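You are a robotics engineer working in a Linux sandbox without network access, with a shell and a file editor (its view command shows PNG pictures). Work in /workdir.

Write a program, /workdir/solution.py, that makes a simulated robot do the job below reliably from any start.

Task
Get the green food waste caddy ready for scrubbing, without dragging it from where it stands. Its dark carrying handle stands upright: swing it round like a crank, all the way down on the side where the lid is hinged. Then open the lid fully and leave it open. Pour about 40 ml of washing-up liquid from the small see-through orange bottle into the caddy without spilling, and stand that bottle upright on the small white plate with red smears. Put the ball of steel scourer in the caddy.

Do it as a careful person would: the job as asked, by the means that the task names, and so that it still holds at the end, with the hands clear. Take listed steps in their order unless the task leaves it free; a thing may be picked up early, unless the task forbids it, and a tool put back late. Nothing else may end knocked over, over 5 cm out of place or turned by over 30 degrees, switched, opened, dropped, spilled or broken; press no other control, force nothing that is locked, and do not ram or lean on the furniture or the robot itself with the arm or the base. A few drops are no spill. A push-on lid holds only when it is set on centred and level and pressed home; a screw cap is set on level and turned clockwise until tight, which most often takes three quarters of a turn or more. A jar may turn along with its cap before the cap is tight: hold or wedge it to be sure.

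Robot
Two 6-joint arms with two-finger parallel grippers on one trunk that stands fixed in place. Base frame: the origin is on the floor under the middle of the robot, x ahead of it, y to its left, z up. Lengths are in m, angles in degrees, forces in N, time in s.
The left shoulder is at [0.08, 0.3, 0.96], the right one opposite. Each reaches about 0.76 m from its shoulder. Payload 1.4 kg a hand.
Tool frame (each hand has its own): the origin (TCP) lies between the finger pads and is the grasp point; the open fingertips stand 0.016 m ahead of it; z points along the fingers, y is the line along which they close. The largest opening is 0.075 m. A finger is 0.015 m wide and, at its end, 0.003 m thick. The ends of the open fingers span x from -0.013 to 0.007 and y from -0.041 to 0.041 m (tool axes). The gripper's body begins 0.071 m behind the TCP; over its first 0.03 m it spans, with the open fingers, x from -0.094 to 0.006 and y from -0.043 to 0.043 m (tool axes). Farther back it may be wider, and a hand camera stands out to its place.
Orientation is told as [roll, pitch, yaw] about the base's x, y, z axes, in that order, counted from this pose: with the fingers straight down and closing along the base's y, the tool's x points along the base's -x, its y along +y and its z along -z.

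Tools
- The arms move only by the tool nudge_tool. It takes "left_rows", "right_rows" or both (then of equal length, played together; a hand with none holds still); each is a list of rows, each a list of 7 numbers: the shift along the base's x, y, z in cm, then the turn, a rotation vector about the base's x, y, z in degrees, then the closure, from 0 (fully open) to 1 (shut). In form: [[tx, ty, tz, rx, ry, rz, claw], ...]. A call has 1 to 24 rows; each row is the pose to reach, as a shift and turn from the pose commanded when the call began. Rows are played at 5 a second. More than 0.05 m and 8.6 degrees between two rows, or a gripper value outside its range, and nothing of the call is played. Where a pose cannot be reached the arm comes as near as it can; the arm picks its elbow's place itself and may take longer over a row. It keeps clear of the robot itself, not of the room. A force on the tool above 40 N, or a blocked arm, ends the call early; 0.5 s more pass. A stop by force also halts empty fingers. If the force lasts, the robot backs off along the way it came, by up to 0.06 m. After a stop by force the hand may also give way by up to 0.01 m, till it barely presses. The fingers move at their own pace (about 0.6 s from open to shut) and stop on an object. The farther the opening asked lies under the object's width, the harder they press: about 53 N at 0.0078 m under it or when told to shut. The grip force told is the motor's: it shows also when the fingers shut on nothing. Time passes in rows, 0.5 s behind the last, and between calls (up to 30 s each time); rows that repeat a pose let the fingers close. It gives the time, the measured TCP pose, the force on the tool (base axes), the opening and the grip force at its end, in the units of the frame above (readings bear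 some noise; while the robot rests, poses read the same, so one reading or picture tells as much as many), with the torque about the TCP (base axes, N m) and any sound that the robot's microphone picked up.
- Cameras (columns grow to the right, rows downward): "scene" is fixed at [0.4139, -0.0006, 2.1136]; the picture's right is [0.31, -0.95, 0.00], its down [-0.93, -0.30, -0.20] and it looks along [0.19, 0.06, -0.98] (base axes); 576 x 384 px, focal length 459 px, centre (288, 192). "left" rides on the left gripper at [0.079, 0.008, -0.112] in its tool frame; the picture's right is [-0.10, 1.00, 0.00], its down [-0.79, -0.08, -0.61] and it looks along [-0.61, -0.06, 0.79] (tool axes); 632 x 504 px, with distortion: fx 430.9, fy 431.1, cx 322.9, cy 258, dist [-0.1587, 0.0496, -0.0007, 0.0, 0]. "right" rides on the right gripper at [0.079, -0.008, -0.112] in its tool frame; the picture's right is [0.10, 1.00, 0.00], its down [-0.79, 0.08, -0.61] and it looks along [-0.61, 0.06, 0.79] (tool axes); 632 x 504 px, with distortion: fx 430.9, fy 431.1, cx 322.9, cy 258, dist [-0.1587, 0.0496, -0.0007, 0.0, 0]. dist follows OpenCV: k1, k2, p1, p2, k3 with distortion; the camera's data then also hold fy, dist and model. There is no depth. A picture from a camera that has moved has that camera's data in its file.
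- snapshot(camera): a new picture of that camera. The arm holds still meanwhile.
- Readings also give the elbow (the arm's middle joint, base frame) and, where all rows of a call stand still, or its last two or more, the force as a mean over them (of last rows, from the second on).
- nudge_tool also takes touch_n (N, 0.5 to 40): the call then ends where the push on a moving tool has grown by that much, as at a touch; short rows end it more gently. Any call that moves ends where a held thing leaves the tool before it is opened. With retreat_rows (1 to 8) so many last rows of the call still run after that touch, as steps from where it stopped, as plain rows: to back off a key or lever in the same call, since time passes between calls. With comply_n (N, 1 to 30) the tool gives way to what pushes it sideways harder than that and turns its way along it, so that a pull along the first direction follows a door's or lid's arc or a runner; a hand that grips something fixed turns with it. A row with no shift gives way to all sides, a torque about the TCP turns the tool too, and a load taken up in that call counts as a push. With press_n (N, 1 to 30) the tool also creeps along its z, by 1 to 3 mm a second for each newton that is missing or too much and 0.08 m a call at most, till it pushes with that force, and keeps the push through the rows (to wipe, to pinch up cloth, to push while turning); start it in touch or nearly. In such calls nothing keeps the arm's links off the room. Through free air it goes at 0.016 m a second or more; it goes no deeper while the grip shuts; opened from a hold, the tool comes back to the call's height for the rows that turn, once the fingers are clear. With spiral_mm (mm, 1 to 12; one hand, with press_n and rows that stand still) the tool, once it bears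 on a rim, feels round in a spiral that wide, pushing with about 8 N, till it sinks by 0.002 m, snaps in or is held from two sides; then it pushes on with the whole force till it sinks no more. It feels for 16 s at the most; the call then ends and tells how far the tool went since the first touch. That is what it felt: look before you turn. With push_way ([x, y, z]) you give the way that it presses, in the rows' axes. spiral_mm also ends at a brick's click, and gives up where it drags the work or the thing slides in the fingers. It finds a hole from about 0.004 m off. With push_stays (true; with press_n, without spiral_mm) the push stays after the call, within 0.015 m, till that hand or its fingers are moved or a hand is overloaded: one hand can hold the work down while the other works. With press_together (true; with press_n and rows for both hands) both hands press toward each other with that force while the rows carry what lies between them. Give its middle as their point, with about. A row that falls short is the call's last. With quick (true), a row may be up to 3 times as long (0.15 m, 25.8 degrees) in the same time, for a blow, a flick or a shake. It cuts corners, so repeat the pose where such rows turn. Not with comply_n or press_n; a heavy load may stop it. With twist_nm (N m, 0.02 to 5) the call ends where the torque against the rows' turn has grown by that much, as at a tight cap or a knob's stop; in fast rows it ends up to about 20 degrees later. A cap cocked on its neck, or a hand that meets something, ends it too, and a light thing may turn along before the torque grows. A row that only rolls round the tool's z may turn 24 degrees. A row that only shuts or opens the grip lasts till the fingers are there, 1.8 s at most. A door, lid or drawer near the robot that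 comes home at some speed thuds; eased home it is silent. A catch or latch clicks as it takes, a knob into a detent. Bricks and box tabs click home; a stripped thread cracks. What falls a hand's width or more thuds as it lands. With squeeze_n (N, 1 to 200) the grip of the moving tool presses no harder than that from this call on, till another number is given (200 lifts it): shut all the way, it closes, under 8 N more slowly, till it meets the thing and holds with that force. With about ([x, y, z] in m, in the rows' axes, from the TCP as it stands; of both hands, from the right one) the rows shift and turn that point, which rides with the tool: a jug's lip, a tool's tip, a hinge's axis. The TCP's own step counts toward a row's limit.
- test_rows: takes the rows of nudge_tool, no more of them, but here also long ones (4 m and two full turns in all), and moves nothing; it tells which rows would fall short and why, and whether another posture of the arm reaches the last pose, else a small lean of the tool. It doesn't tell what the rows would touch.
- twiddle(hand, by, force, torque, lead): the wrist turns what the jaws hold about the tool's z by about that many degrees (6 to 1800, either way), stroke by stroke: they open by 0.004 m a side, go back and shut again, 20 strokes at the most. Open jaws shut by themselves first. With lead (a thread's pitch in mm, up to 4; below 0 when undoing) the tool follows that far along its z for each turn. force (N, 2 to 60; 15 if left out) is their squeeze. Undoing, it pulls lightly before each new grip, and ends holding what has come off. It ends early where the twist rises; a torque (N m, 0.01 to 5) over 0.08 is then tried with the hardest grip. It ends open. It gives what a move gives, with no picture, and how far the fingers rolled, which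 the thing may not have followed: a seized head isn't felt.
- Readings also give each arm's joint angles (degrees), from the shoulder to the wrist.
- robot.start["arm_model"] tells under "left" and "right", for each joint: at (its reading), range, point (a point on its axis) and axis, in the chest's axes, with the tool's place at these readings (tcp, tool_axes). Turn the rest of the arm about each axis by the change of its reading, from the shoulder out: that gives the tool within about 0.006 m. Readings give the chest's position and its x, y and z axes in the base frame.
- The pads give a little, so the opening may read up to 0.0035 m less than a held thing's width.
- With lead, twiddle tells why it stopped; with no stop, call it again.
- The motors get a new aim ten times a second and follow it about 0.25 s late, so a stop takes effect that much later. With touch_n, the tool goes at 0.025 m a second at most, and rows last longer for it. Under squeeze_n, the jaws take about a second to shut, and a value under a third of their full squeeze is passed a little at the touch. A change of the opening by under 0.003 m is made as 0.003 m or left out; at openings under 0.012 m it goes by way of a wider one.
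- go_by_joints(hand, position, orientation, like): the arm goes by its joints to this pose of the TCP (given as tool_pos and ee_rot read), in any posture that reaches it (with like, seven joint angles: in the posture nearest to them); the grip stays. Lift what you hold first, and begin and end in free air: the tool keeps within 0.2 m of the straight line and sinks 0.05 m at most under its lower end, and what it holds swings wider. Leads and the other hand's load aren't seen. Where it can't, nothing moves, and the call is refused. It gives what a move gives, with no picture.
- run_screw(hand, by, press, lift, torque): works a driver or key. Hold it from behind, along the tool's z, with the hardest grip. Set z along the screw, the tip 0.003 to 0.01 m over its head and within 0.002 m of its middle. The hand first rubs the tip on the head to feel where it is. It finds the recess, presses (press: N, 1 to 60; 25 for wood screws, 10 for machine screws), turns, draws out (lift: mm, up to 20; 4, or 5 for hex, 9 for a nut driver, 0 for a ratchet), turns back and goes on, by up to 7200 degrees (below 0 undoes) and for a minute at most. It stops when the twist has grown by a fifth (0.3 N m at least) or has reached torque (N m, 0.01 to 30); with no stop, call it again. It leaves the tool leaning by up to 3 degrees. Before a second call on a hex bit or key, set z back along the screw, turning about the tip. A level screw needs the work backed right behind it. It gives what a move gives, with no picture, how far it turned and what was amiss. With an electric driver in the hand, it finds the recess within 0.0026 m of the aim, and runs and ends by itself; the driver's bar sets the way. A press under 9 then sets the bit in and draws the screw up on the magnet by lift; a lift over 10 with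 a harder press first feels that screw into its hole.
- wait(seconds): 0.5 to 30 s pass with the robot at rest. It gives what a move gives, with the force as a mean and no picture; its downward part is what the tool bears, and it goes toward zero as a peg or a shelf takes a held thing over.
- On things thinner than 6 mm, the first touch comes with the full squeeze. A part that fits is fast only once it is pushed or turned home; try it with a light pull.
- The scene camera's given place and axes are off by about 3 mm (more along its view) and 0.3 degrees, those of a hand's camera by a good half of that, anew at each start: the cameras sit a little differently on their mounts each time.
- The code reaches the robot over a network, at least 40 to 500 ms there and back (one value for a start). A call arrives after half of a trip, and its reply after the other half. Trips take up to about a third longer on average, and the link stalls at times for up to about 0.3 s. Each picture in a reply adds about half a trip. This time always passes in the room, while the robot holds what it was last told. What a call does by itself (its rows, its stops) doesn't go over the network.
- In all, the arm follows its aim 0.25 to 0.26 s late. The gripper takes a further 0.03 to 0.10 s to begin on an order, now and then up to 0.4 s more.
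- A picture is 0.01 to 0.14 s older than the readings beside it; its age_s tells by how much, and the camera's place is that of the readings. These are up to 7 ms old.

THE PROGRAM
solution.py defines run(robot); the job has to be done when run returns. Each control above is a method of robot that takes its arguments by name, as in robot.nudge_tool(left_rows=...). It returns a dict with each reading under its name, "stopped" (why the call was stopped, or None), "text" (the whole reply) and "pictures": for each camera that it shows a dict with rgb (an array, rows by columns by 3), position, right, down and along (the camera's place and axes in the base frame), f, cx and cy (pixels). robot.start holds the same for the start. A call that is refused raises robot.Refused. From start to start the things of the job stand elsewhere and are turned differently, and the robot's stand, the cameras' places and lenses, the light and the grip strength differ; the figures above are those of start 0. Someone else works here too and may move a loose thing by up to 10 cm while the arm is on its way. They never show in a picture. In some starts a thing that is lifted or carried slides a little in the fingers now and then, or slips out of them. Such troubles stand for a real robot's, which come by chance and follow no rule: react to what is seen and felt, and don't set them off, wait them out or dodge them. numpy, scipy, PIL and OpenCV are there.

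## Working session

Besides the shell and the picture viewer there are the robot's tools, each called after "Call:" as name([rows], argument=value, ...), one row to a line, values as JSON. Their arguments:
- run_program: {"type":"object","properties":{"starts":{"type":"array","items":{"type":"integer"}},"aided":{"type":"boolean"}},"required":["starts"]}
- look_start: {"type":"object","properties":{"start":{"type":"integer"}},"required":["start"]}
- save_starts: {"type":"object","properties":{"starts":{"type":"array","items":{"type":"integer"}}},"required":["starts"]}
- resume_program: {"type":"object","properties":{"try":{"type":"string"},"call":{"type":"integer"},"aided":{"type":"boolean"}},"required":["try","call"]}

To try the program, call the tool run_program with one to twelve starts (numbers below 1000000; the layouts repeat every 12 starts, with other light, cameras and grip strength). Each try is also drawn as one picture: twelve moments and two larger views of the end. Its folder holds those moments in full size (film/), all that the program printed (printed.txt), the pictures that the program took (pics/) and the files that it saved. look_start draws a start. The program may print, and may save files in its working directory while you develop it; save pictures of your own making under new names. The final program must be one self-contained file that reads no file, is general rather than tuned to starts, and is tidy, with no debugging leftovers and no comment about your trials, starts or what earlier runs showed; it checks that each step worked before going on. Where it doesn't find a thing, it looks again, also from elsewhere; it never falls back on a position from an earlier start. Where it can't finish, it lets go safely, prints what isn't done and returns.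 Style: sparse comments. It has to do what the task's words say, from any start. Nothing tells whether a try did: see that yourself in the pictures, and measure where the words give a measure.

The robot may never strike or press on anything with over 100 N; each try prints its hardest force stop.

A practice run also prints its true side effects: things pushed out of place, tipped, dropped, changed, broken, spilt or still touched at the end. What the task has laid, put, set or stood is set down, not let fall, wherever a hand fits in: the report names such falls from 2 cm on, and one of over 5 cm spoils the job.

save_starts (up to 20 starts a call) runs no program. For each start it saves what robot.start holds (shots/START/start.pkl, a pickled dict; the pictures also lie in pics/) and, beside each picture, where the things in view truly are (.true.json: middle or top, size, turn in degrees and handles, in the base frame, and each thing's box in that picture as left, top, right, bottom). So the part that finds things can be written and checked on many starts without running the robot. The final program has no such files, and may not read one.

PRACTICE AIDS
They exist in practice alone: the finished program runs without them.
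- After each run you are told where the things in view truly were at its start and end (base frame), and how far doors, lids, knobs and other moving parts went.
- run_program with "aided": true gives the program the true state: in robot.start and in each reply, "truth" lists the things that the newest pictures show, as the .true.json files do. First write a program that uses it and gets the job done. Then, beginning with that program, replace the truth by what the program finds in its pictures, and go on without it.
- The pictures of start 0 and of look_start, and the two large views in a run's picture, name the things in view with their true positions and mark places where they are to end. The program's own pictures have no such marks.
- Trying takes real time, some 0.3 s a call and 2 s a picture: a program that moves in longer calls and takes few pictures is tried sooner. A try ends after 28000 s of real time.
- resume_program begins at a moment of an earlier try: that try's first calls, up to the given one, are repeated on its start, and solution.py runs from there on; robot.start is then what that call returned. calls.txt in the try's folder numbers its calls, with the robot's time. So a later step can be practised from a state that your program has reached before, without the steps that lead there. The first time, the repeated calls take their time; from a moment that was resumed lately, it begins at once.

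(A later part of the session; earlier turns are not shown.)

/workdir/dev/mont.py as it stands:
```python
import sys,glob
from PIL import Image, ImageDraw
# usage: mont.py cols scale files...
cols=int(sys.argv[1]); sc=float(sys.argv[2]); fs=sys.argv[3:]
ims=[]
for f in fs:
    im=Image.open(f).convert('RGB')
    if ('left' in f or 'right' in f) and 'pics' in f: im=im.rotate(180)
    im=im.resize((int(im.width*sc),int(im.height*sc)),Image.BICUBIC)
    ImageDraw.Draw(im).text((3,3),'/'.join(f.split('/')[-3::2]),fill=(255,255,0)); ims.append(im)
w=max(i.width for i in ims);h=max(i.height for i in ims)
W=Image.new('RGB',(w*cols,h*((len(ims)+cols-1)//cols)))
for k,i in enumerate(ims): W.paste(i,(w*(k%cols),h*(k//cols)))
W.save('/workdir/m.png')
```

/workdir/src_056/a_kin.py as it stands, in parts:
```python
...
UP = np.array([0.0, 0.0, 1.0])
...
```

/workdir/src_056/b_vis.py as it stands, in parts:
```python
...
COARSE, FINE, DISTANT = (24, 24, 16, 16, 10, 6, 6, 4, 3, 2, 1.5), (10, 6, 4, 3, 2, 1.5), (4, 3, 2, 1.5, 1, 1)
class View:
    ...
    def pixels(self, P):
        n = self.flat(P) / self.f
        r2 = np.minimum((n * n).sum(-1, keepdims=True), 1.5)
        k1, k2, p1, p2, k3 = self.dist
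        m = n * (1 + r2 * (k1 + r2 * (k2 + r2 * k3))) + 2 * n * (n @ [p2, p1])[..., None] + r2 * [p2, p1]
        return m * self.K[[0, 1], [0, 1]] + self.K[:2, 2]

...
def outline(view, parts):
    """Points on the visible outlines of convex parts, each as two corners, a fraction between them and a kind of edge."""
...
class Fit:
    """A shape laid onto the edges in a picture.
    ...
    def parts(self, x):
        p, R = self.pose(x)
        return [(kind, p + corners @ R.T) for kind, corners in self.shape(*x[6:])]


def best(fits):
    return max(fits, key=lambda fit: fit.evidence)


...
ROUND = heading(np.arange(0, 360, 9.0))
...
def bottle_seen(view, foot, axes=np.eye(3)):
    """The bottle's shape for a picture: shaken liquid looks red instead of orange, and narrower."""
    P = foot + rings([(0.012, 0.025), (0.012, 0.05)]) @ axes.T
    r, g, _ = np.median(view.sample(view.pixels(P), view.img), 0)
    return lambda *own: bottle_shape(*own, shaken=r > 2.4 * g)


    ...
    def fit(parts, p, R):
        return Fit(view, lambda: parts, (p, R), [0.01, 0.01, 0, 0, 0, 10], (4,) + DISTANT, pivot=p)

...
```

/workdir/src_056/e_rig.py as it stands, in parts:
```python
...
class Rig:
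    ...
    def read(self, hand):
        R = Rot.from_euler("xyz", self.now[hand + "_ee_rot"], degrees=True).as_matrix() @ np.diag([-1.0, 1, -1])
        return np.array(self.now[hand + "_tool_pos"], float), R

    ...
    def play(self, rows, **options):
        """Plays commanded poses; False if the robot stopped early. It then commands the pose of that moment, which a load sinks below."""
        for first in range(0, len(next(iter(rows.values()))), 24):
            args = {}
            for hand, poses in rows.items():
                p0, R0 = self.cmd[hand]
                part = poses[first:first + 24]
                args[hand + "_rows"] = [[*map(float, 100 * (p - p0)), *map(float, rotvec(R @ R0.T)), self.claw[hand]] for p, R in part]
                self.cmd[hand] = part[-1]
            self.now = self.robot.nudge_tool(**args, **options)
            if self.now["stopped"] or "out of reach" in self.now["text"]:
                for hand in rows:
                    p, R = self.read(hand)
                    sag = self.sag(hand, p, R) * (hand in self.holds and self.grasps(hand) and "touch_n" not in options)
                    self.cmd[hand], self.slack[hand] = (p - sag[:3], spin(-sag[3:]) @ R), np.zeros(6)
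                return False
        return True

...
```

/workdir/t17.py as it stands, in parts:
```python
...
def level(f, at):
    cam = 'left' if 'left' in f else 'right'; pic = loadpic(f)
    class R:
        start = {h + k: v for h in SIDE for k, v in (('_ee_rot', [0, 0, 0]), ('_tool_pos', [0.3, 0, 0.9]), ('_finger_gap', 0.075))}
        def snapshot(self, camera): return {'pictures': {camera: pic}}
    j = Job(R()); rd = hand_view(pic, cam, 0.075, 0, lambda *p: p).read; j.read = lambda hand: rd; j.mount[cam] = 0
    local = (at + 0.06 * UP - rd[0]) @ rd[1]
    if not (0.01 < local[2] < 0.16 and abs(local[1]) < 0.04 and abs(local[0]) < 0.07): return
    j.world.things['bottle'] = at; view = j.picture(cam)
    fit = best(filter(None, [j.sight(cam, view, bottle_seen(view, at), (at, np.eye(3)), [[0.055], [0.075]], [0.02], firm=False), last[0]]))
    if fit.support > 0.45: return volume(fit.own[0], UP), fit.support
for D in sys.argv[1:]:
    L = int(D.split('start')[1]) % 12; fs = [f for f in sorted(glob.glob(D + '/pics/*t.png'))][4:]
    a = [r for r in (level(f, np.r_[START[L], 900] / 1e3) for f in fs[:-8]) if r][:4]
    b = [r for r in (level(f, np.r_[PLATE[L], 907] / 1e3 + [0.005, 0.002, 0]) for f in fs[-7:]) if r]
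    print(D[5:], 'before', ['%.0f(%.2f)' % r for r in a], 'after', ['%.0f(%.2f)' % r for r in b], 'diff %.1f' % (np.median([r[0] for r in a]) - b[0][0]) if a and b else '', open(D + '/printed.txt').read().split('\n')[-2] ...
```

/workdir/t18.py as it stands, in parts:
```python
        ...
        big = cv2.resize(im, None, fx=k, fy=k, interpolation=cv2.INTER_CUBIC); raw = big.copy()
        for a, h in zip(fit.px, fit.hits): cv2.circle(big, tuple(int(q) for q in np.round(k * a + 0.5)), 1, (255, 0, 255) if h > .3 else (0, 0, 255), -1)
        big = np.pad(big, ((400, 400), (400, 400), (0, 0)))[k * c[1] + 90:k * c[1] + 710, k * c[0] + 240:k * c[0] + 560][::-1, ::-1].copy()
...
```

View /workdir/m.png

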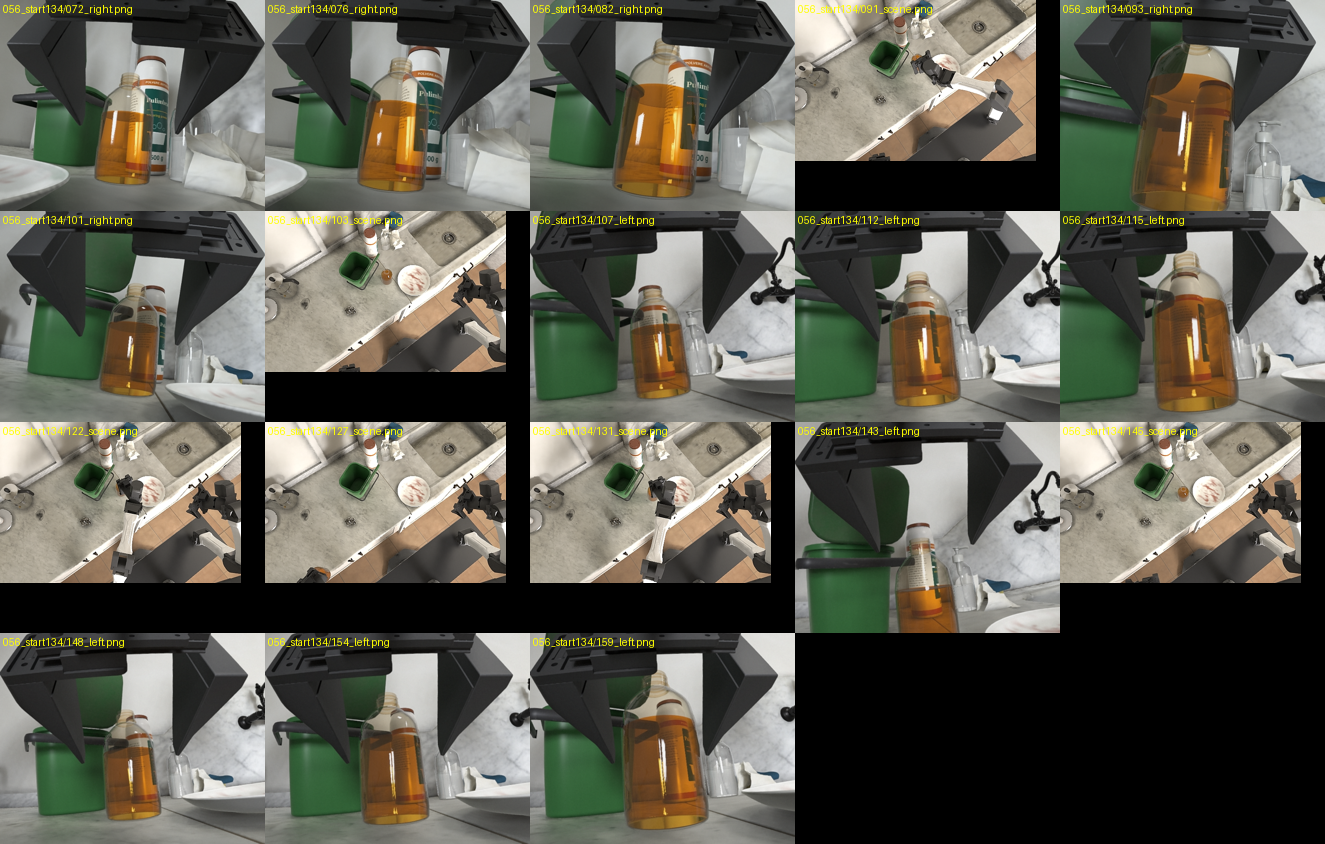

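```bash
cd /workdir; sed -n '/^class Fit/,/^def best/p' src/b_vis.py; sed -n '/^def bottle_seen/,/^def /p' src/b_vis.py; grep -n "^PROFILE\|^RADII\|^HEIGHTS\|^LIP\|^BORE\|^GLASS" -A1 src/b_vis.py
```

```text
class Fit:
    """A shape laid onto the edges in a picture.

    The unknowns are its shift, its turn (degrees) about `pivot` and the shape's `own` numbers; `spread` is how well
    they were known, as deviations or as a covariance.
    """

    def __init__(self, view, shape, pose, spread, sigmas, own=(), pivot=0.0, points=outline, guess=0.0):
        self.start, self.pivot, self.shape = pose, pivot, shape
        x0 = np.r_[np.zeros(6), own]
        x = x0 + guess
        self.doubt = np.diag(np.square(spread) + 1e-14) if np.ndim(spread) == 1 else spread
        prior, free = np.linalg.inv(self.doubt), np.diag(self.doubt) > 1e-12
        self.support, self.evidence, self.hits = 0.0, 0.0, np.zeros(0)
        for sigma in sigmas:
            i, j, t, kind = points(view, self.parts(x))
            if len(i) < 12:
                break

            def seen(x, ahead=0.0):
                corners = np.vstack([c for _, c in self.parts(x)])
                return view.pixels(corners[i] + (t + ahead) * (corners[j] - corners[i]))

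            px = seen(x)
            n = unit((seen(x, 0.01) - px)[:, ::-1] * [1, -1])
            off, weight = find_edges(view, px, n, kind, sigma)
            J = np.stack([((seen(x + 1e-4 * d) - px) * n).sum(1) / 1e-4 if f else 0 * off for d, f in zip(np.eye(len(x)), free)], 1)
            d = 0 * x
            for width in (1.5, 1.5, 0.5, 0.5, 0.5, 0.5):
                w = weight / (1 + ((off - J @ d) / (sigma * width)) ** 2) ** 2 / (1.5 * sigma) ** 2
                self.doubt = np.linalg.inv(J.T @ (J * w[:, None]) + prior)
                d = self.doubt @ (J.T @ (w * off) - prior @ (x - x0))
            x = x + d
            self.hits = weight * np.exp(-0.5 * ((off - J @ d) / sigma) ** 2)
            self.support, self.evidence = self.hits.mean(), (self.hits - 0.35).sum()
        self.x, self.own, self.surprise = x, x[6:], np.sqrt((x - x0) @ prior @ (x - x0))
        self.p, self.R = self.pose(x)

    def pose(self, x):
        turn = spin(x[3:6])
        return self.pivot + x[:3] + turn @ (self.start[0] - self.pivot), turn @ self.start[1]

    def parts(self, x):
        p, R = self.pose(x)
        return [(kind, p + corners @ R.T) for kind, corners in self.shape(*x[6:])]


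def best(fits):
def bottle_seen(view, foot, axes=np.eye(3)):
    """The bottle's shape for a picture: shaken liquid looks red instead of orange, and narrower."""
    P = foot + rings([(0.012, 0.025), (0.012, 0.05)]) @ axes.T
    r, g, _ = np.median(view.sample(view.pixels(P), view.img), 0)
    return lambda *own: bottle_shape(*own, shaken=r > 2.4 * g)


def volume(level, up):
197:BORE, SHOULDER, THROAT, LIP = 0.0323, 0.088, 0.119, 0.139
198-ROUND = heading(np.arange(0, 360, 9.0))
199:HEIGHTS = np.arange(0.0015, LIP, 0.00025)
200:RADII = BORE - (BORE - 0.01) * np.clip((HEIGHTS - SHOULDER) / (THROAT - SHOULDER), 0, 1) ** 1.84
201-
```

```bash
cd /workdir; python3 - <<'E'
s=open('t18.py').read()
s=s.replace("        for a, h in zip(fit.px, fit.hits):","        i, j, t, kind = outline(view, fit.parts(fit.x)); C = np.vstack([q for _, q in fit.parts(fit.x)]); px = view.pixels(C[i] + t * (C[j] - C[i]))\n        for a, h in zip(px, np.ones(len(px))):")
open('t18.py','w').write(s)
E
python3 t18.py runs/056_start133 runs/056_start136 runs/056_start132 runs/056_start141
```

```text
(no output)
```

View /workdir/m.png

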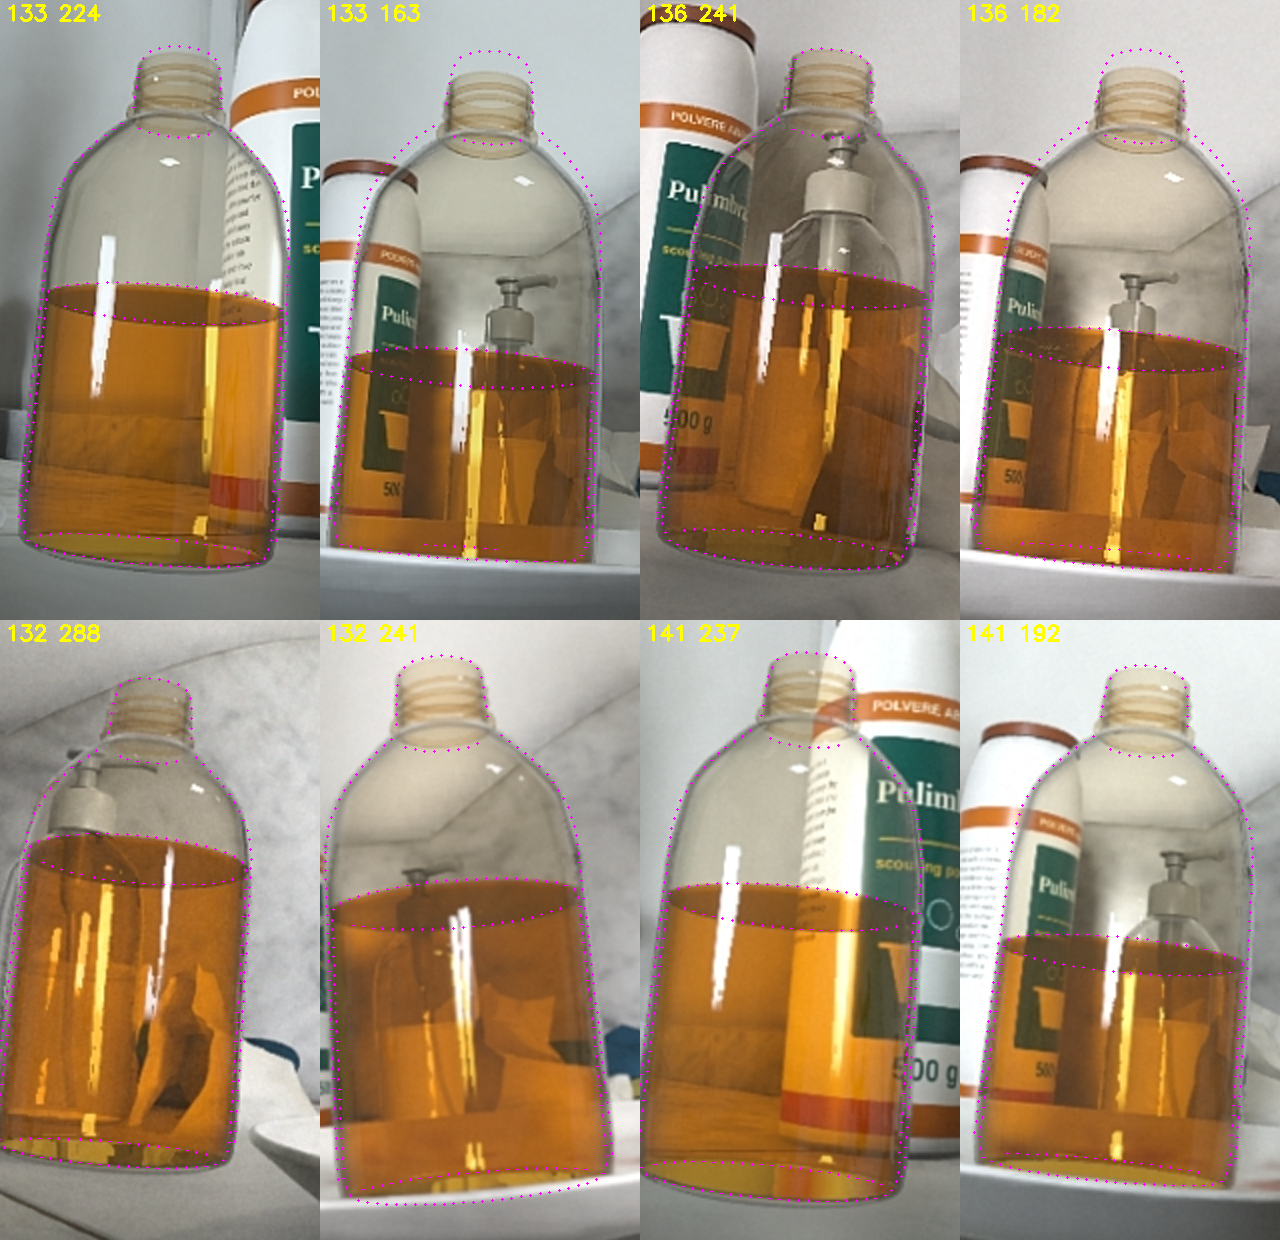

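```bash
cd /workdir; python3 - <<'E'
s=open('t17.py').read()
s=s.replace("    if fit.support > 0.45: return","""    if fit.support > 0.45:
        view.covers.append(fit.p + np.vstack([ROUND * 0.04 - 0.02 * UP, ROUND * 0.04 + 0.016 * UP]))
        shape = bottle_seen(view, fit.p, fit.R)
        fit = best(Fit(view, shape, (fit.p - dz * UP, fit.R), [0.004] * 3 + [2] * 3 + [0.01], sig, [fit.own[0] + dz], fit.p + 0.07 * UP) for dz in (-0.002, 0, 0.002, 0.004, 0.006) for sig in (FINE, COARSE))
    if fit.support > 0.6: return""")
s=s.replace("- b[0][0])", "- max(b, key=lambda r: r[1])[0])")
open('t19.py','w').write(s)
E
python3 t19.py runs/056_start13[2-7] > a.out 2>&1 & python3 t19.py runs/056_start13[89] runs/056_start14* > b.out 2>&1; wait; cat a.out b.out;  python3 t19.py runs/045_start12[0-5] > a.out 2>&1 & python3 t19.py runs/045_start12[6-9] runs/045_start130 > b.out 2>&1; wait; cat a.out b.out
```

```text
056_start132 before ['281(0.87)', '281(0.84)', '280(0.78)'] after ['239(0.88)'] diff 41.7 About 40 ml poured.
056_start133 before ['221(0.85)', '219(0.83)', '221(0.77)'] after ['178(0.85)'] diff 42.6 About 39 ml poured.
056_start134 before ['265(0.62)'] after ['230(0.90)'] diff 34.7 About 40 ml poured.
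056_start135 before ['223(0.76)', '223(0.75)', '220(0.65)'] after ['182(0.82)'] diff 40.8 About 41 ml poured.
056_start136 before ['238(0.84)', '233(0.83)', '233(0.82)'] after ['195(0.87)'] diff 37.3 About 40 ml poured.
056_start137 before ['214(0.82)', '211(0.83)', '208(0.78)'] after ['184(0.78)'] diff 26.9 About 41 ml poured.
056_start138 before ['271(0.67)'] after ['234(0.87)'] diff 37.3 About 40 ml poured.
056_start139 before ['257(0.86)', '259(0.83)', '257(0.79)'] after ['219(0.87)'] diff 38.2 About 40 ml poured.
056_start140 before ['301(0.80)', '301(0.76)', '299(0.74)', '300(0.81)'] after ['257(0.89)'] diff 43.4 About 41 ml poured.
056_start141 before ['231(0.75)', '231(0.73)', '227(0.66)'] after ['192(0.86)'] diff 39.1 About 39 ml poured.
056_start142 before ['232(0.80)', '227(0.77)', '226(0.79)'] after ['187(0.83)'] diff 40.0 About 39 ml poured.
056_start143 before ['249(0.88)', '249(0.87)', '248(0.78)'] after ['212(0.83)'] diff 37.3 About 38 ml poured.
045_start120 before ['233(0.69)', '232(0.70)'] after ['190(0.86)'] diff 42.1 About 40 ml poured.
045_start121 before ['238(0.86)', '235(0.85)', '235(0.76)'] after ['203(0.85)'] diff 32.1 About 39 ml poured.
045_start122 before ['276(0.64)', '274(0.62)'] after []  About 38 ml poured.
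045_start123 before ['213(0.71)', '210(0.75)', '208(0.72)'] after ['170(0.86)'] diff 40.0 About 38 ml poured.
045_start124 before ['281(0.86)', '280(0.84)', '277(0.77)'] after ['240(0.86)'] diff 40.0 About 40 ml poured.
045_start125 before ['292(0.85)', '290(0.81)', '289(0.78)'] after ['246(0.85)'] diff 44.3 About 40 ml poured.
045_start126 before [] after ['189(0.87)']  About 40 ml poured.
045_start127 before ['217(0.85)', '216(0.81)', '215(0.80)'] after ['174(0.85)'] diff 42.6 About 42 ml poured.
045_start128 before ['213(0.78)', '213(0.79)', '208(0.74)', '216(0.79)'] after ['169(0.84)'] diff 43.4 About 39 ml poured.
045_start129 before ['284(0.75)', '283(0.72)', '281(0.65)'] after ['239(0.88)'] diff 44.3 About 40 ml poured.
045_start130 before ['229(0.73)', '223(0.69)', '226(0.74)'] after ['181(0.79)'] diff 45.2 About 39 ml poured.
```

```bash
cd /workdir; sed -i "s/exec(open('t17.py').read().replace(.*/exec(open('t19.py').read().replace('    if fit.support > 0.6: return', '    TILES.append((f, view, fit))\\\\n    if fit.support > 0.6: return'))/" t18.py; sed -i "s/outline(view, fit.parts(fit.x));/(view.covers.pop(), outline(view, fit.parts(fit.x)))[1];/" t18.py; python3 t18.py runs/056_start137 runs/045_start121 && ls runs/056_start137/pics/*.png | xargs -n1 basename | tr '\n' ' '
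```

```text
000_left.png 000_right.png 000_scene.png 002_scene.png 003_left.png 004_right.png 008_left.png 014_left.png 021_left.png 024_left.png 030_scene.png 034_left.png 038_left.png 042_left.png 048_left.png 056_left.png 059_left.png 063_left.png 069_left.png 075_scene.png 079_right.png 084_right.png 090_right.png 101_right.png 106_right.png 111_scene.png 113_right.png 116_right.png 118_right.png 120_scene.png 122_right.png 136_scene.png 138_right.png 151_scene.png 153_right.png 167_scene.png 169_right.png 181_scene.png 183_right.png 187_scene.png 189_right.png 197_right.png 199_scene.png 202_left.png 205_left.png 212_scene.png 213_left.png 220_scene.png 
```

View /workdir/m.png

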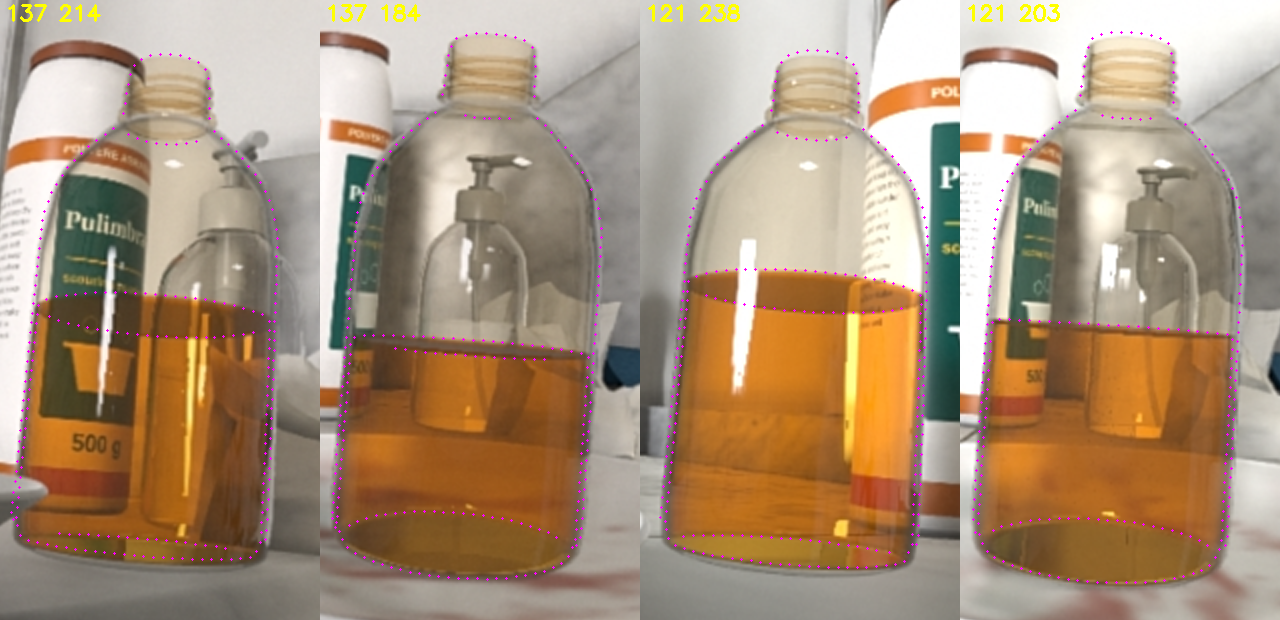

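```bash
cd /workdir; python3 dev/mont.py 4 0.5 runs/056_start137/pics/{101,106,113,116,118,122,138,153,169,183,189,197}_right.png; sed -n 64,160p runs/056_start137/calls.txt | sed 's/nudge_tool/N/;s/snapshot/S/;s/ s / /' | tr '\n' ';'
```

```text
64 74.7 S;65 78.9 N;66 81.5 N;67 81.5 S;68 83.2 N;69 84.0 N;70 84.7 N;71 85.5 N;72 85.5 S;73 87.0 N;74 87.7 N;75 88.5 N;76 89.2 N;77 89.3 S;78 90.5 N;79 91.3 N;80 92.0 N;81 92.8 N;82 94.4 N;83 96.7 N;84 97.7 N;85 100.9 wait;86 100.9 S;87 110.5 N;88 113.6 N;89 114.5 N;90 114.5 S;91 116.5 N;92 117.2 N;93 118.0 N;94 118.0 S;95 120.6 wait;96 120.7 S;97 127.9 wait;98 128.0 S;99 132.1 N;100 132.2 S;101 133.1 N;102 133.1 S;103 135.7 wait;104 135.8 S;105 140.3 N;106 141.0 N;107 141.8 N;108 142.6 N;109 143.3 N;110 144.0 N;111 144.8 N;112 147.0 N;113 147.8 N;114 148.7 N;115 149.5 N;116 149.6 S;117 152.2 wait;118 152.2 S;119 156.9 N;120 157.7 N;121 158.4 N;122 159.2 N;123 159.9 N;124 160.7 N;125 161.5 N;126 164.4 N;127 165.2 N;128 166.1 N;129 166.2 S;130 168.8 wait;131 168.8 S;132 175.2 N;133 176.0 N;134 176.7 N;135 177.5 N;136 178.2 N;137 179.0 N;138 179.7 N;139 180.5 N;140 182.9 N;141 183.7 N;142 184.6 N;143 184.7 S;144 187.2 wait;145 187.3 S;146 192.0 N;147 192.8 N;148 193.5 N;149 194.3 N;150 195.0 N;151 195.8 N;152 196.5 N;153 198.9 N;154 199.6 N;155 200.6 N;156 200.6 S;157 203.2 wait;158 203.2 S;159 212.3 N;160 214.3 N;
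```

View /workdir/m.png

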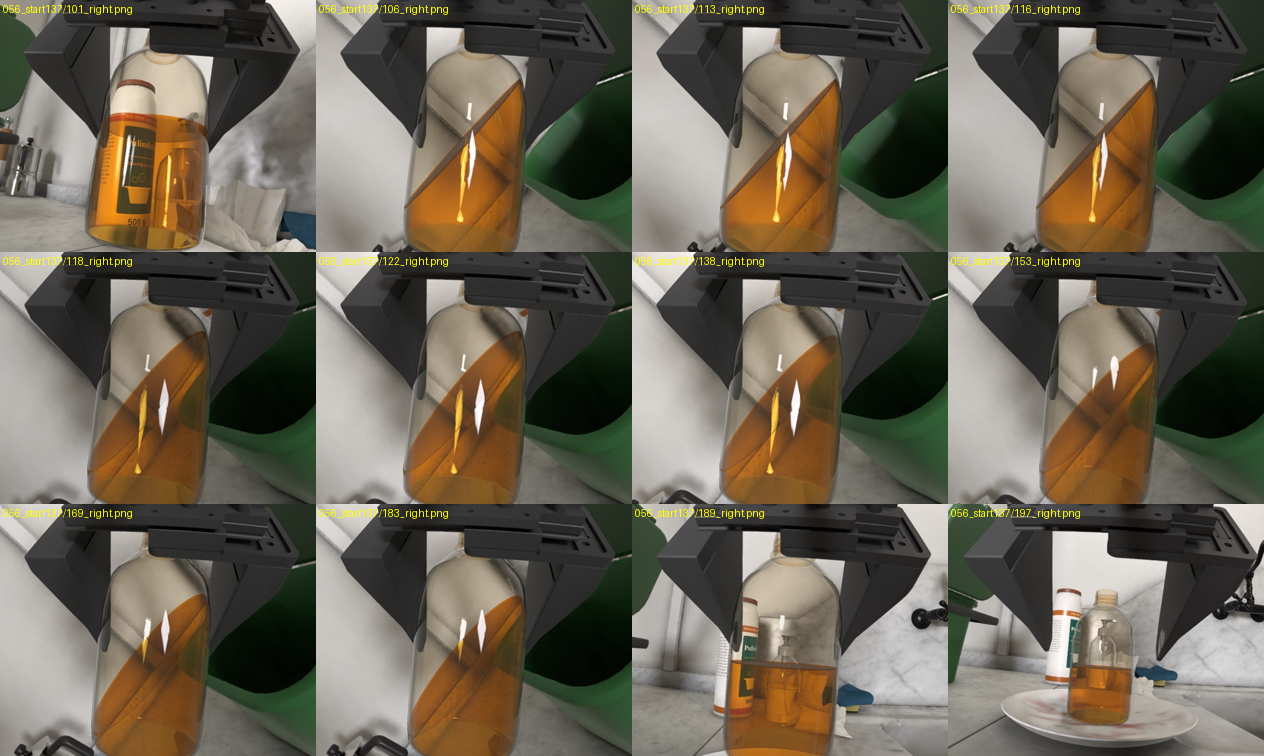

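```bash
cd /workdir; cmp solution.py final_056.py && echo same; grep -n "#" solution.py | grep -v "^[0-9]*:# ---" | head; grep -n "open(\|print(\|import " solution.py
```

```text
same
2:import cv2
3:import numpy as np
4:from scipy.linalg import block_diag
5:from scipy.spatial import ConvexHull
6:from scipy.spatial.transform import Rotation as Rot
1707:            print("Trouble:", trouble)
1742:        print("Not done:", what)
1743:    print("About %.0f ml poured." % job.poured)
```

Call:
run_program(starts=[144,145,146,147,148,149,150,151,152,153,154,155])

```text
start 144: the program ran to its end; ended at 323 s after 206 calls; force stops 0; side effects: none; picture: runs/057_start144/film.png
truly, at the start (base frame, m): food waste caddy handle middle [0.691, 0.137, 1.105], turned to 0.0 degrees (shut -94.0, open 94.0); food waste caddy lid middle [0.69, 0.136, 1.065], turned to -0.0 degrees (shut 0.0, open 108.0); washing-up liquid bottle middle [0.638, -0.152, 0.969], turned 17.0 degrees; food waste caddy middle [0.691, 0.137, 0.979], turned -39.0 degrees; side plate middle [0.454, -0.181, 0.91], turned 5.0 degrees; steel scourer middle [0.516, 0.335, 0.912], turned 87.0 degrees; right pan cupboard door middle [0.402, 0.116, 0.51], turned to 0.0 degrees (shut 0.0, open 108.0); crumpled paper towel middle [0.751, -0.267, 0.918], its own corners [[0.705, -0.213, 0.9], [0.807, -0.304, 0.892], [0.825, -0.269, 0.9], [0.715, -0.204, 0.902]], 55% lying open
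truly, at the end (base frame, m): food waste caddy handle middle [0.738, 0.194, 1.025], turned to -94.0 degrees (shut -94.0, open 94.0); food waste caddy lid middle [0.752, 0.212, 1.126], turned to 108.0 degrees (shut 0.0, open 108.0); washing-up liquid bottle middle [0.438, -0.172, 0.976], turned -36.0 degrees; food waste caddy middle [0.69, 0.137, 0.979], turned -39.0 degrees; side plate middle [0.454, -0.181, 0.91], turned 5.0 degrees; steel scourer middle [0.698, 0.156, 0.916], turned 34.0 degrees
truly, parts that move: food waste caddy handle turns from -94 (shut) to 94 (open) degrees: 0 at the start, -94 to 0 on the way, -94 at the end; food waste caddy lid turns from 0 (shut) to 108 (open) degrees: -0 at the start, -0 to 108 on the way, 108 at the end; right pan cupboard door turns from 0 (shut) to 108 (open) degrees: 0 at the start, 0 to 0 on the way, 0 at the end; soap pump slides from 0 (shut) to 9 (open) mm: -0 at the start, -0 to -0 on the way, -0 at the end
About 38 ml poured.

start 145: the program ran to its end; ended at 253 s after 182 calls; force stops 0; side effects: none; picture: runs/057_start145/film.png
truly, at the start (base frame, m): food waste caddy handle middle [0.526, 0.021, 1.105], turned to 0.0 degrees (shut -94.0, open 94.0); food waste caddy lid middle [0.527, 0.022, 1.065], turned to -0.0 degrees (shut 0.0, open 108.0); washing-up liquid bottle middle [0.65, -0.192, 0.969], turned -81.0 degrees; food waste caddy middle [0.527, 0.021, 0.979], turned 163.0 degrees; side plate middle [0.467, -0.234, 0.91], turned 4.0 degrees; steel scourer middle [0.511, 0.192, 0.912], turned -163.0 degrees; left pan cupboard door middle [0.402, 0.484, 0.51], turned to 0.0 degrees (shut 0.0, open 108.0); crumpled paper towel middle [0.751, -0.317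, 0.918], its own corners [[0.705, -0.263, 0.9], [0.807, -0.354, 0.892], [0.825, -0.319, 0.9], [0.715, -0.254, 0.902]], 55% lying open
truly, at the end (base frame, m): food waste caddy handle middle [0.505, -0.049, 1.025], turned to -94.0 degrees (shut -94.0, open 94.0); food waste caddy lid middle [0.499, -0.071, 1.126], turned to 108.0 degrees (shut 0.0, open 108.0); washing-up liquid bottle middle [0.477, -0.232, 0.976], turned -126.0 degrees; food waste caddy middle [0.527, 0.023, 0.979], turned 163.0 degrees; side plate middle [0.467, -0.234, 0.91], turned 4.0 degrees; steel scourer middle [0.557, 0.007, 0.916], turned -85.0 degrees
truly, parts that move: food waste caddy handle turns from -94 (shut) to 94 (open) degrees: 0 at the start, -94 to 0 on the way, -94 at the end; food waste caddy lid turns from 0 (shut) to 108 (open) degrees: -0 at the start, -0 to 108 on the way, 108 at the end; left pan cupboard door turns from 0 (shut) to 108 (open) degrees: 0 at the start, 0 to 0 on the way, 0 at the end; soap pump slides from 0 (shut) to 9 (open) mm: -0 at the start, -0 to -0 on the way, -0 at the end
About 38 ml poured.

start 146: the program ran to its end; ended at 314 s after 195 calls; force stops 0; side effects: none; picture: runs/057_start146/film.png
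truly, at the start (base frame, m): food waste caddy handle middle [0.678, 0.026, 1.105], turned to 0.0 degrees (shut -94.0, open 94.0); food waste caddy lid middle [0.679, 0.026, 1.065], turned to -0.0 degrees (shut 0.0, open 108.0); washing-up liquid bottle middle [0.657, -0.205, 0.969], turned -58.0 degrees; food waste caddy middle [0.678, 0.025, 0.979], turned 119.0 degrees; side plate middle [0.459, -0.243, 0.91], turned 15.0 degrees; steel scourer middle [0.524, 0.172, 0.912], turned -121.0 degrees; left pan cupboard door middle [0.402, 0.484, 0.51], turned to 0.0 degrees (shut 0.0, open 108.0)
truly, at the end (base frame, m): food waste caddy handle middle [0.616, -0.011, 1.025], turned to -94.0 degrees (shut -94.0, open 94.0); food waste caddy lid middle [0.596, -0.022, 1.126], turned to 108.0 degrees (shut 0.0, open 108.0); washing-up liquid bottle middle [0.452, -0.24, 0.976], turned -132.0 degrees; food waste caddy middle [0.684, 0.021, 0.979], turned 116.0 degrees; side plate middle [0.459, -0.243, 0.91], turned 14.0 degrees; steel scourer middle [0.69, 0.042, 0.916], turned 155.0 degrees
truly, parts that move: food waste caddy handle turns from -94 (shut) to 94 (open) degrees: 0 at the start, -94 to 0 on the way, -94 at the end; food waste caddy lid turns from 0 (shut) to 108 (open) degrees: -0 at the start, -0 to 108 on the way, 108 at the end; left pan cupboard door turns from 0 (shut) to 108 (open) degrees: 0 at the start, 0 to 0 on the way, 0 at the end; soap pump slides from 0 (shut) to 9 (open) mm: -0 at the start, -0 to -0 on the way, -0 at the end
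About 39 ml poured.

start 147: the program ran to its end; ended at 238 s after 157 calls; force stops 0; side effects: none; picture: runs/057_start147/film.png
truly, at the start (base frame, m): food waste caddy handle middle [0.544, 0.056, 1.105], turned to 0.0 degrees (shut -94.0, open 94.0); food waste caddy lid middle [0.545, 0.055, 1.065], turned to -0.0 degrees (shut 0.0, open 108.0); washing-up liquid bottle middle [0.659, -0.207, 0.969], turned 159.0 degrees; food waste caddy middle [0.544, 0.055, 0.979], turned 105.0 degrees; side plate middle [0.456, -0.239, 0.91], turned 165.0 degrees; steel scourer middle [0.569, 0.271, 0.912], turned -96.0 degrees; left pan cupboard door middle [0.402, 0.484, 0.51], turned to 0.0 degrees (shut 0.0, open 108.0)
truly, at the end (base frame, m): food waste caddy handle middle [0.472, 0.037, 1.025], turned to -94.0 degrees (shut -94.0, open 94.0); food waste caddy lid middle [0.45, 0.031, 1.126], turned to 108.0 degrees (shut 0.0, open 108.0); washing-up liquid bottle middle [0.463, -0.241, 0.976], turned 115.0 degrees; food waste caddy middle [0.545, 0.054, 0.979], turned 104.0 degrees; side plate middle [0.456, -0.239, 0.91], turned 165.0 degrees; steel scourer middle [0.564, 0.009, 0.928], turned -171.0 degrees
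truly, parts that move: food waste caddy handle turns from -94 (shut) to 94 (open) degrees: 0 at the start, -94 to 0 on the way, -94 at the end; food waste caddy lid turns from 0 (shut) to 108 (open) degrees: -0 at the start, -0 to 108 on the way, 108 at the end; left pan cupboard door turns from 0 (shut) to 108 (open) degrees: 0 at the start, 0 to 0 on the way, 0 at the end; soap pump slides from 0 (shut) to 9 (open) mm: -0 at the start, -0 to -0 on the way, -0 at the end; hot tap turns from 0 (shut) to 90 (open) degrees: 0 at the start, 0 to 0 on the way, 0 at the end
About 40 ml poured.

start 148: the program ran to its end; ended at 258 s after 179 calls; force stops 0; side effects: none; picture: runs/057_start148/film.png
truly, at the start (base frame, m): food waste caddy handle middle [0.597, -0.001, 1.105], turned to 0.0 degrees (shut -94.0, open 94.0); food waste caddy lid middle [0.596, 0.001, 1.065], turned to -0.0 degrees (shut 0.0, open 108.0); washing-up liquid bottle middle [0.643, -0.289, 0.969], turned -4.0 degrees; food waste caddy middle [0.597, 0.0, 0.979], turned -118.0 degrees; side plate middle [0.448, -0.252, 0.91], turned 177.0 degrees; steel scourer middle [0.501, 0.257, 0.912], turned 18.0 degrees; left pan cupboard door middle [0.402, 0.484, 0.51], turned to 0.0 degrees (shut 0.0, open 108.0)
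truly, at the end (base frame, m): food waste caddy handle middle [0.662, -0.036, 1.025], turned to -94.0 degrees (shut -94.0, open 94.0); food waste caddy lid middle [0.682, -0.048, 1.126], turned to 108.0 degrees (shut 0.0, open 108.0); washing-up liquid bottle middle [0.458, -0.246, 0.976], turned -27.0 degrees; food waste caddy middle [0.598, 0.003, 0.979], turned -121.0 degrees; side plate middle [0.448, -0.252, 0.91], turned 177.0 degrees; steel scourer middle [0.59, 0.003, 0.916], turned 26.0 degrees
truly, parts that move: food waste caddy handle turns from -94 (shut) to 94 (open) degrees: 0 at the start, -94 to 0 on the way, -94 at the end; food waste caddy lid turns from 0 (shut) to 108 (open) degrees: -0 at the start, -0 to 108 on the way, 108 at the end; left pan cupboard door turns from 0 (shut) to 108 (open) degrees: 0 at the start, 0 to 0 on the way, 0 at the end; soap pump slides from 0 (shut) to 9 (open) mm: -0 at the start, -0 to -0 on the way, -0 at the end; hot tap turns from 0 (shut) to 90 (open) degrees: 0 at the start, 0 to 0 on the way, 0 at the end
Trouble: the caddy is not where it was
About 39 ml poured.

start 149: the program ran to its end; ended at 304 s after 165 calls; force stops 0; side effects: none; picture: runs/057_start149/film.png
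truly, at the start (base frame, m): food waste caddy handle middle [0.515, 0.024, 1.105], turned to 0.0 degrees (shut -94.0, open 94.0); food waste caddy lid middle [0.516, 0.025, 1.065], turned to -0.0 degrees (shut 0.0, open 108.0); washing-up liquid bottle middle [0.588, -0.332, 0.969], turned 103.0 degrees; food waste caddy middle [0.516, 0.024, 0.979], turned 177.0 degrees; side plate middle [0.43, -0.3, 0.91], turned -90.0 degrees; steel scourer middle [0.395, 0.235, 0.912], turned 93.0 degrees
truly, at the end (base frame, m): food waste caddy handle middle [0.511, -0.05, 1.025], turned to -94.0 degrees (shut -94.0, open 94.0); food waste caddy lid middle [0.511, -0.073, 1.126], turned to 108.0 degrees (shut 0.0, open 108.0); washing-up liquid bottle middle [0.434, -0.298, 0.976], turned 70.0 degrees; food waste caddy middle [0.516, 0.025, 0.979], turned 177.0 degrees; side plate middle [0.43, -0.3, 0.91], turned -90.0 degrees; steel scourer middle [0.545, 0.007, 0.916], turned -18.0 degrees
truly, parts that move: food waste caddy handle turns from -94 (shut) to 94 (open) degrees: 0 at the start, -94 to 0 on the way, -94 at the end; food waste caddy lid turns from 0 (shut) to 108 (open) degrees: -0 at the start, -0 to 108 on the way, 108 at the end; soap pump slides from 0 (shut) to 9 (open) mm: -0 at the start, -0 to -0 on the way, -0 at the end
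About 40 ml poured.

start 150: the program ran to its end; ended at 309 s after 199 calls; force stops 0; side effects: none; picture: runs/057_start150/film.png
truly, at the start (base frame, m): food waste caddy handle middle [0.634, -0.008, 1.105], turned to 0.0 degrees (shut -94.0, open 94.0); food waste caddy lid middle [0.633, -0.009, 1.065], turned to -0.0 degrees (shut 0.0, open 108.0); washing-up liquid bottle middle [0.814, -0.249, 0.969], turned 101.0 degrees; food waste caddy middle [0.634, -0.008, 0.979], turned -54.0 degrees; side plate middle [0.597, -0.284, 0.91], turned -103.0 degrees; steel scourer middle [0.584, 0.192, 0.912], turned 19.0 degrees; left pan cupboard door middle [0.552, 0.434, 0.51], turned to 0.0 degrees (shut 0.0, open 108.0)
truly, at the end (base frame, m): food waste caddy handle middle [0.695, 0.035, 1.025], turned to -94.0 degrees (shut -94.0, open 94.0); food waste caddy lid middle [0.713, 0.049, 1.126], turned to 108.0 degrees (shut 0.0, open 108.0); washing-up liquid bottle middle [0.609, -0.283, 0.976], turned 103.0 degrees; food waste caddy middle [0.634, -0.008, 0.979], turned -54.0 degrees; side plate middle [0.597, -0.284, 0.91], turned -103.0 degrees; steel scourer middle [0.621, 0.026, 0.916], turned -125.0 degrees
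truly, parts that move: food waste caddy handle turns from -94 (shut) to 94 (open) degrees: 0 at the start, -94 to 0 on the way, -94 at the end; food waste caddy lid turns from 0 (shut) to 108 (open) degrees: -0 at the start, -0 to 108 on the way, 108 at the end; left pan cupboard door turns from 0 (shut) to 108 (open) degrees: 0 at the start, 0 to 0 on the way, 0 at the end; soap pump slides from 0 (shut) to 9 (open) mm: -0 at the start, -0 to -0 on the way, -0 at the end
About 39 ml poured.

start 151: the program ran to its end; ended at 412 s after 219 calls; force stops 0; side effects: none; picture: runs/057_start151/film.png
truly, at the start (base frame, m): food waste caddy handle middle [0.629, 0.091, 1.105], turned to 0.0 degrees (shut -94.0, open 94.0); food waste caddy lid middle [0.63, 0.09, 1.065], turned to -0.0 degrees (shut 0.0, open 108.0); washing-up liquid bottle middle [0.603, -0.241, 0.969], turned -4.0 degrees; food waste caddy middle [0.629, 0.09, 0.979], turned 72.0 degrees; side plate middle [0.418, -0.187, 0.91], turned 166.0 degrees; steel scourer middle [0.544, 0.264, 0.912], turned 82.0 degrees
truly, at the end (base frame, m): food waste caddy handle middle [0.564, 0.122, 1.025], turned to -94.0 degrees (shut -94.0, open 94.0); food waste caddy lid middle [0.543, 0.131, 1.126], turned to 108.0 degrees (shut 0.0, open 108.0); washing-up liquid bottle middle [0.423, -0.181, 0.976], turned -49.0 degrees; food waste caddy middle [0.632, 0.092, 0.979], turned 67.0 degrees; side plate middle [0.418, -0.187, 0.91], turned 166.0 degrees; steel scourer middle [0.638, 0.1, 0.916], turned 173.0 degrees
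truly, parts that move: food waste caddy handle turns from -94 (shut) to 94 (open) degrees: 0 at the start, -94 to 0 on the way, -94 at the end; food waste caddy lid turns from 0 (shut) to 108 (open) degrees: -0 at the start, -0 to 108 on the way, 108 at the end; soap pump slides from 0 (shut) to 9 (open) mm: -0 at the start, -0 to -0 on the way, -0 at the end; hot tap turns from 0 (shut) to 90 (open) degrees: 0 at the start, 0 to 0 on the way, 0 at the end
About 41 ml poured.

start 152: the program ran to its end; ended at 255 s after 164 calls; force stops 0; side effects: none; picture: runs/057_start152/film.png
truly, at the start (base frame, m): food waste caddy handle middle [0.561, 0.049, 1.105], turned to 0.0 degrees (shut -94.0, open 94.0); food waste caddy lid middle [0.561, 0.048, 1.065], turned to -0.0 degrees (shut 0.0, open 108.0); washing-up liquid bottle middle [0.737, -0.237, 0.969], turned 89.0 degrees; food waste caddy middle [0.56, 0.049, 0.979], turned 29.0 degrees; side plate middle [0.539, -0.237, 0.91], turned -3.0 degrees; steel scourer middle [0.486, 0.272, 0.912], turned 178.0 degrees; carafe middle [0.628, 0.215, 0.644], turned -90.0 degrees; left pan cupboard door middle [0.502, 0.484, 0.51], turned to 0.0 degrees (shut 0.0, open 108.0)
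truly, at the end (base frame, m): food waste caddy handle middle [0.525, 0.114, 1.025], turned to -94.0 degrees (shut -94.0, open 94.0); food waste caddy lid middle [0.513, 0.134, 1.126], turned to 108.0 degrees (shut 0.0, open 108.0); washing-up liquid bottle middle [0.541, -0.233, 0.976], turned 52.0 degrees; food waste caddy middle [0.56, 0.048, 0.979], turned 29.0 degrees; side plate middle [0.539, -0.237, 0.91], turned -3.0 degrees; steel scourer middle [0.555, 0.073, 0.916], turned -159.0 degrees
truly, parts that move: food waste caddy handle turns from -94 (shut) to 94 (open) degrees: 0 at the start, -94 to 0 on the way, -94 at the end; food waste caddy lid turns from 0 (shut) to 108 (open) degrees: -0 at the start, -0 to 108 on the way, 108 at the end; left pan cupboard door turns from 0 (shut) to 108 (open) degrees: 0 at the start, 0 to 0 on the way, 0 at the end; soap pump slides from 0 (shut) to 9 (open) mm: -0 at the start, -0 to -0 on the way, -0 at the end
About 39 ml poured.

start 153: the program ran to its end; ended at 257 s after 162 calls; force stops 0; side effects: none; picture: runs/057_start153/film.png
truly, at the start (base frame, m): food waste caddy handle middle [0.506, -0.014, 1.105], turned to 0.0 degrees (shut -94.0, open 94.0); food waste caddy lid middle [0.508, -0.013, 1.065], turned to -0.0 degrees (shut 0.0, open 108.0); washing-up liquid bottle middle [0.661, -0.263, 0.969], turned 88.0 degrees; food waste caddy middle [0.507, -0.014, 0.979], turned 155.0 degrees; side plate middle [0.489, -0.278, 0.91], turned -173.0 degrees; steel scourer middle [0.539, 0.193, 0.912], turned -52.0 degrees; left pan cupboard door middle [0.402, 0.434, 0.51], turned to 0.0 degrees (shut 0.0, open 108.0); crumpled paper towel middle [0.751, -0.367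, 0.918], its own corners [[0.705, -0.313, 0.9], [0.807, -0.404, 0.892], [0.825, -0.369, 0.9], [0.715, -0.304, 0.902]], 55% lying open
truly, at the end (base frame, m): food waste caddy handle middle [0.475, -0.08, 1.025], turned to -94.0 degrees (shut -94.0, open 94.0); food waste caddy lid middle [0.465, -0.101, 1.126], turned to 108.0 degrees (shut 0.0, open 108.0); washing-up liquid bottle middle [0.504, -0.278, 0.976], turned 39.0 degrees; food waste caddy middle [0.508, -0.013, 0.979], turned 154.0 degrees; side plate middle [0.489, -0.278, 0.91], turned -173.0 degrees; steel scourer middle [0.531, -0.04, 0.916], turned -105.0 degrees
truly, parts that move: food waste caddy handle turns from -94 (shut) to 94 (open) degrees: 0 at the start, -94 to 0 on the way, -94 at the end; food waste caddy lid turns from 0 (shut) to 108 (open) degrees: -0 at the start, -0 to 108 on the way, 108 at the end; left pan cupboard door turns from 0 (shut) to 108 (open) degrees: 0 at the start, 0 to 0 on the way, 0 at the end; soap pump slides from 0 (shut) to 9 (open) mm: -0 at the start, -0 to -0 on the way, -0 at the end; hot tap turns from 0 (shut) to 90 (open) degrees: 0 at the start, 0 to 0 on the way, 0 at the end
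About 46 ml poured.

start 154: the program ran to its end; ended at 256 s after 163 calls; force stops 0; side effects: none; picture: runs/057_start154/film.png
truly, at the start (base frame, m): food waste caddy handle middle [0.504, 0.094, 1.105], turned to 0.0 degrees (shut -94.0, open 94.0); food waste caddy lid middle [0.505, 0.095, 1.065], turned to -0.0 degrees (shut 0.0, open 108.0); washing-up liquid bottle middle [0.599, -0.195, 0.969], turned 159.0 degrees; food waste caddy middle [0.505, 0.094, 0.979], turned 163.0 degrees; side plate middle [0.43, -0.2, 0.91], turned -90.0 degrees; steel scourer middle [0.48, 0.323, 0.912], turned 57.0 degrees
truly, at the end (base frame, m): food waste caddy handle middle [0.481, 0.024, 1.025], turned to -94.0 degrees (shut -94.0, open 94.0); food waste caddy lid middle [0.474, 0.003, 1.126], turned to 108.0 degrees (shut 0.0, open 108.0); washing-up liquid bottle middle [0.436, -0.196, 0.976], turned 113.0 degrees; food waste caddy middle [0.507, 0.095, 0.979], turned 160.0 degrees; side plate middle [0.43, -0.2, 0.91], turned -90.0 degrees; steel scourer middle [0.523, 0.087, 0.916], turned 63.0 degrees
truly, parts that move: food waste caddy handle turns from -94 (shut) to 94 (open) degrees: 0 at the start, -94 to 0 on the way, -94 at the end; food waste caddy lid turns from 0 (shut) to 108 (open) degrees: -0 at the start, -0 to 108 on the way, 108 at the end; soap pump slides from 0 (shut) to 9 (open) mm: -0 at the start, -0 to -0 on the way, -0 at the end; hot tap turns from 0 (shut) to 90 (open) degrees: 0 at the start, 0 to 0 on the way, 0 at the end
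About 39 ml poured.

start 155: the program ran to its end; ended at 248 s after 162 calls; force stops 0; side effects: none; picture: runs/057_start155/film.png
truly, at the start (base frame, m): food waste caddy handle middle [0.513, 0.016, 1.105], turned to 0.0 degrees (shut -94.0, open 94.0); food waste caddy lid middle [0.512, 0.015, 1.065], turned to -0.0 degrees (shut 0.0, open 108.0); washing-up liquid bottle middle [0.587, -0.231, 0.969], turned -161.0 degrees; food waste caddy middle [0.512, 0.016, 0.979], turned -6.0 degrees; side plate middle [0.419, -0.277, 0.91], turned 176.0 degrees; steel scourer middle [0.492, 0.201, 0.912], turned 137.0 degrees
truly, at the end (base frame, m): food waste caddy handle middle [0.52, 0.09, 1.025], turned to -94.0 degrees (shut -94.0, open 94.0); food waste caddy lid middle [0.522, 0.112, 1.126], turned to 108.0 degrees (shut 0.0, open 108.0); washing-up liquid bottle middle [0.425, -0.276, 0.976], turned -127.0 degrees; food waste caddy middle [0.512, 0.015, 0.979], turned -6.0 degrees; side plate middle [0.419, -0.277, 0.91], turned 176.0 degrees; steel scourer middle [0.502, 0.014, 0.916], turned -140.0 degrees
truly, parts that move: food waste caddy handle turns from -94 (shut) to 94 (open) degrees: 0 at the start, -94 to 0 on the way, -94 at the end; food waste caddy lid turns from 0 (shut) to 108 (open) degrees: -0 at the start, -0 to 108 on the way, 108 at the end; soap pump slides from 0 (shut) to 9 (open) mm: -0 at the start, -0 to -0 on the way, -0 at the end
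About 40 ml poured.
```

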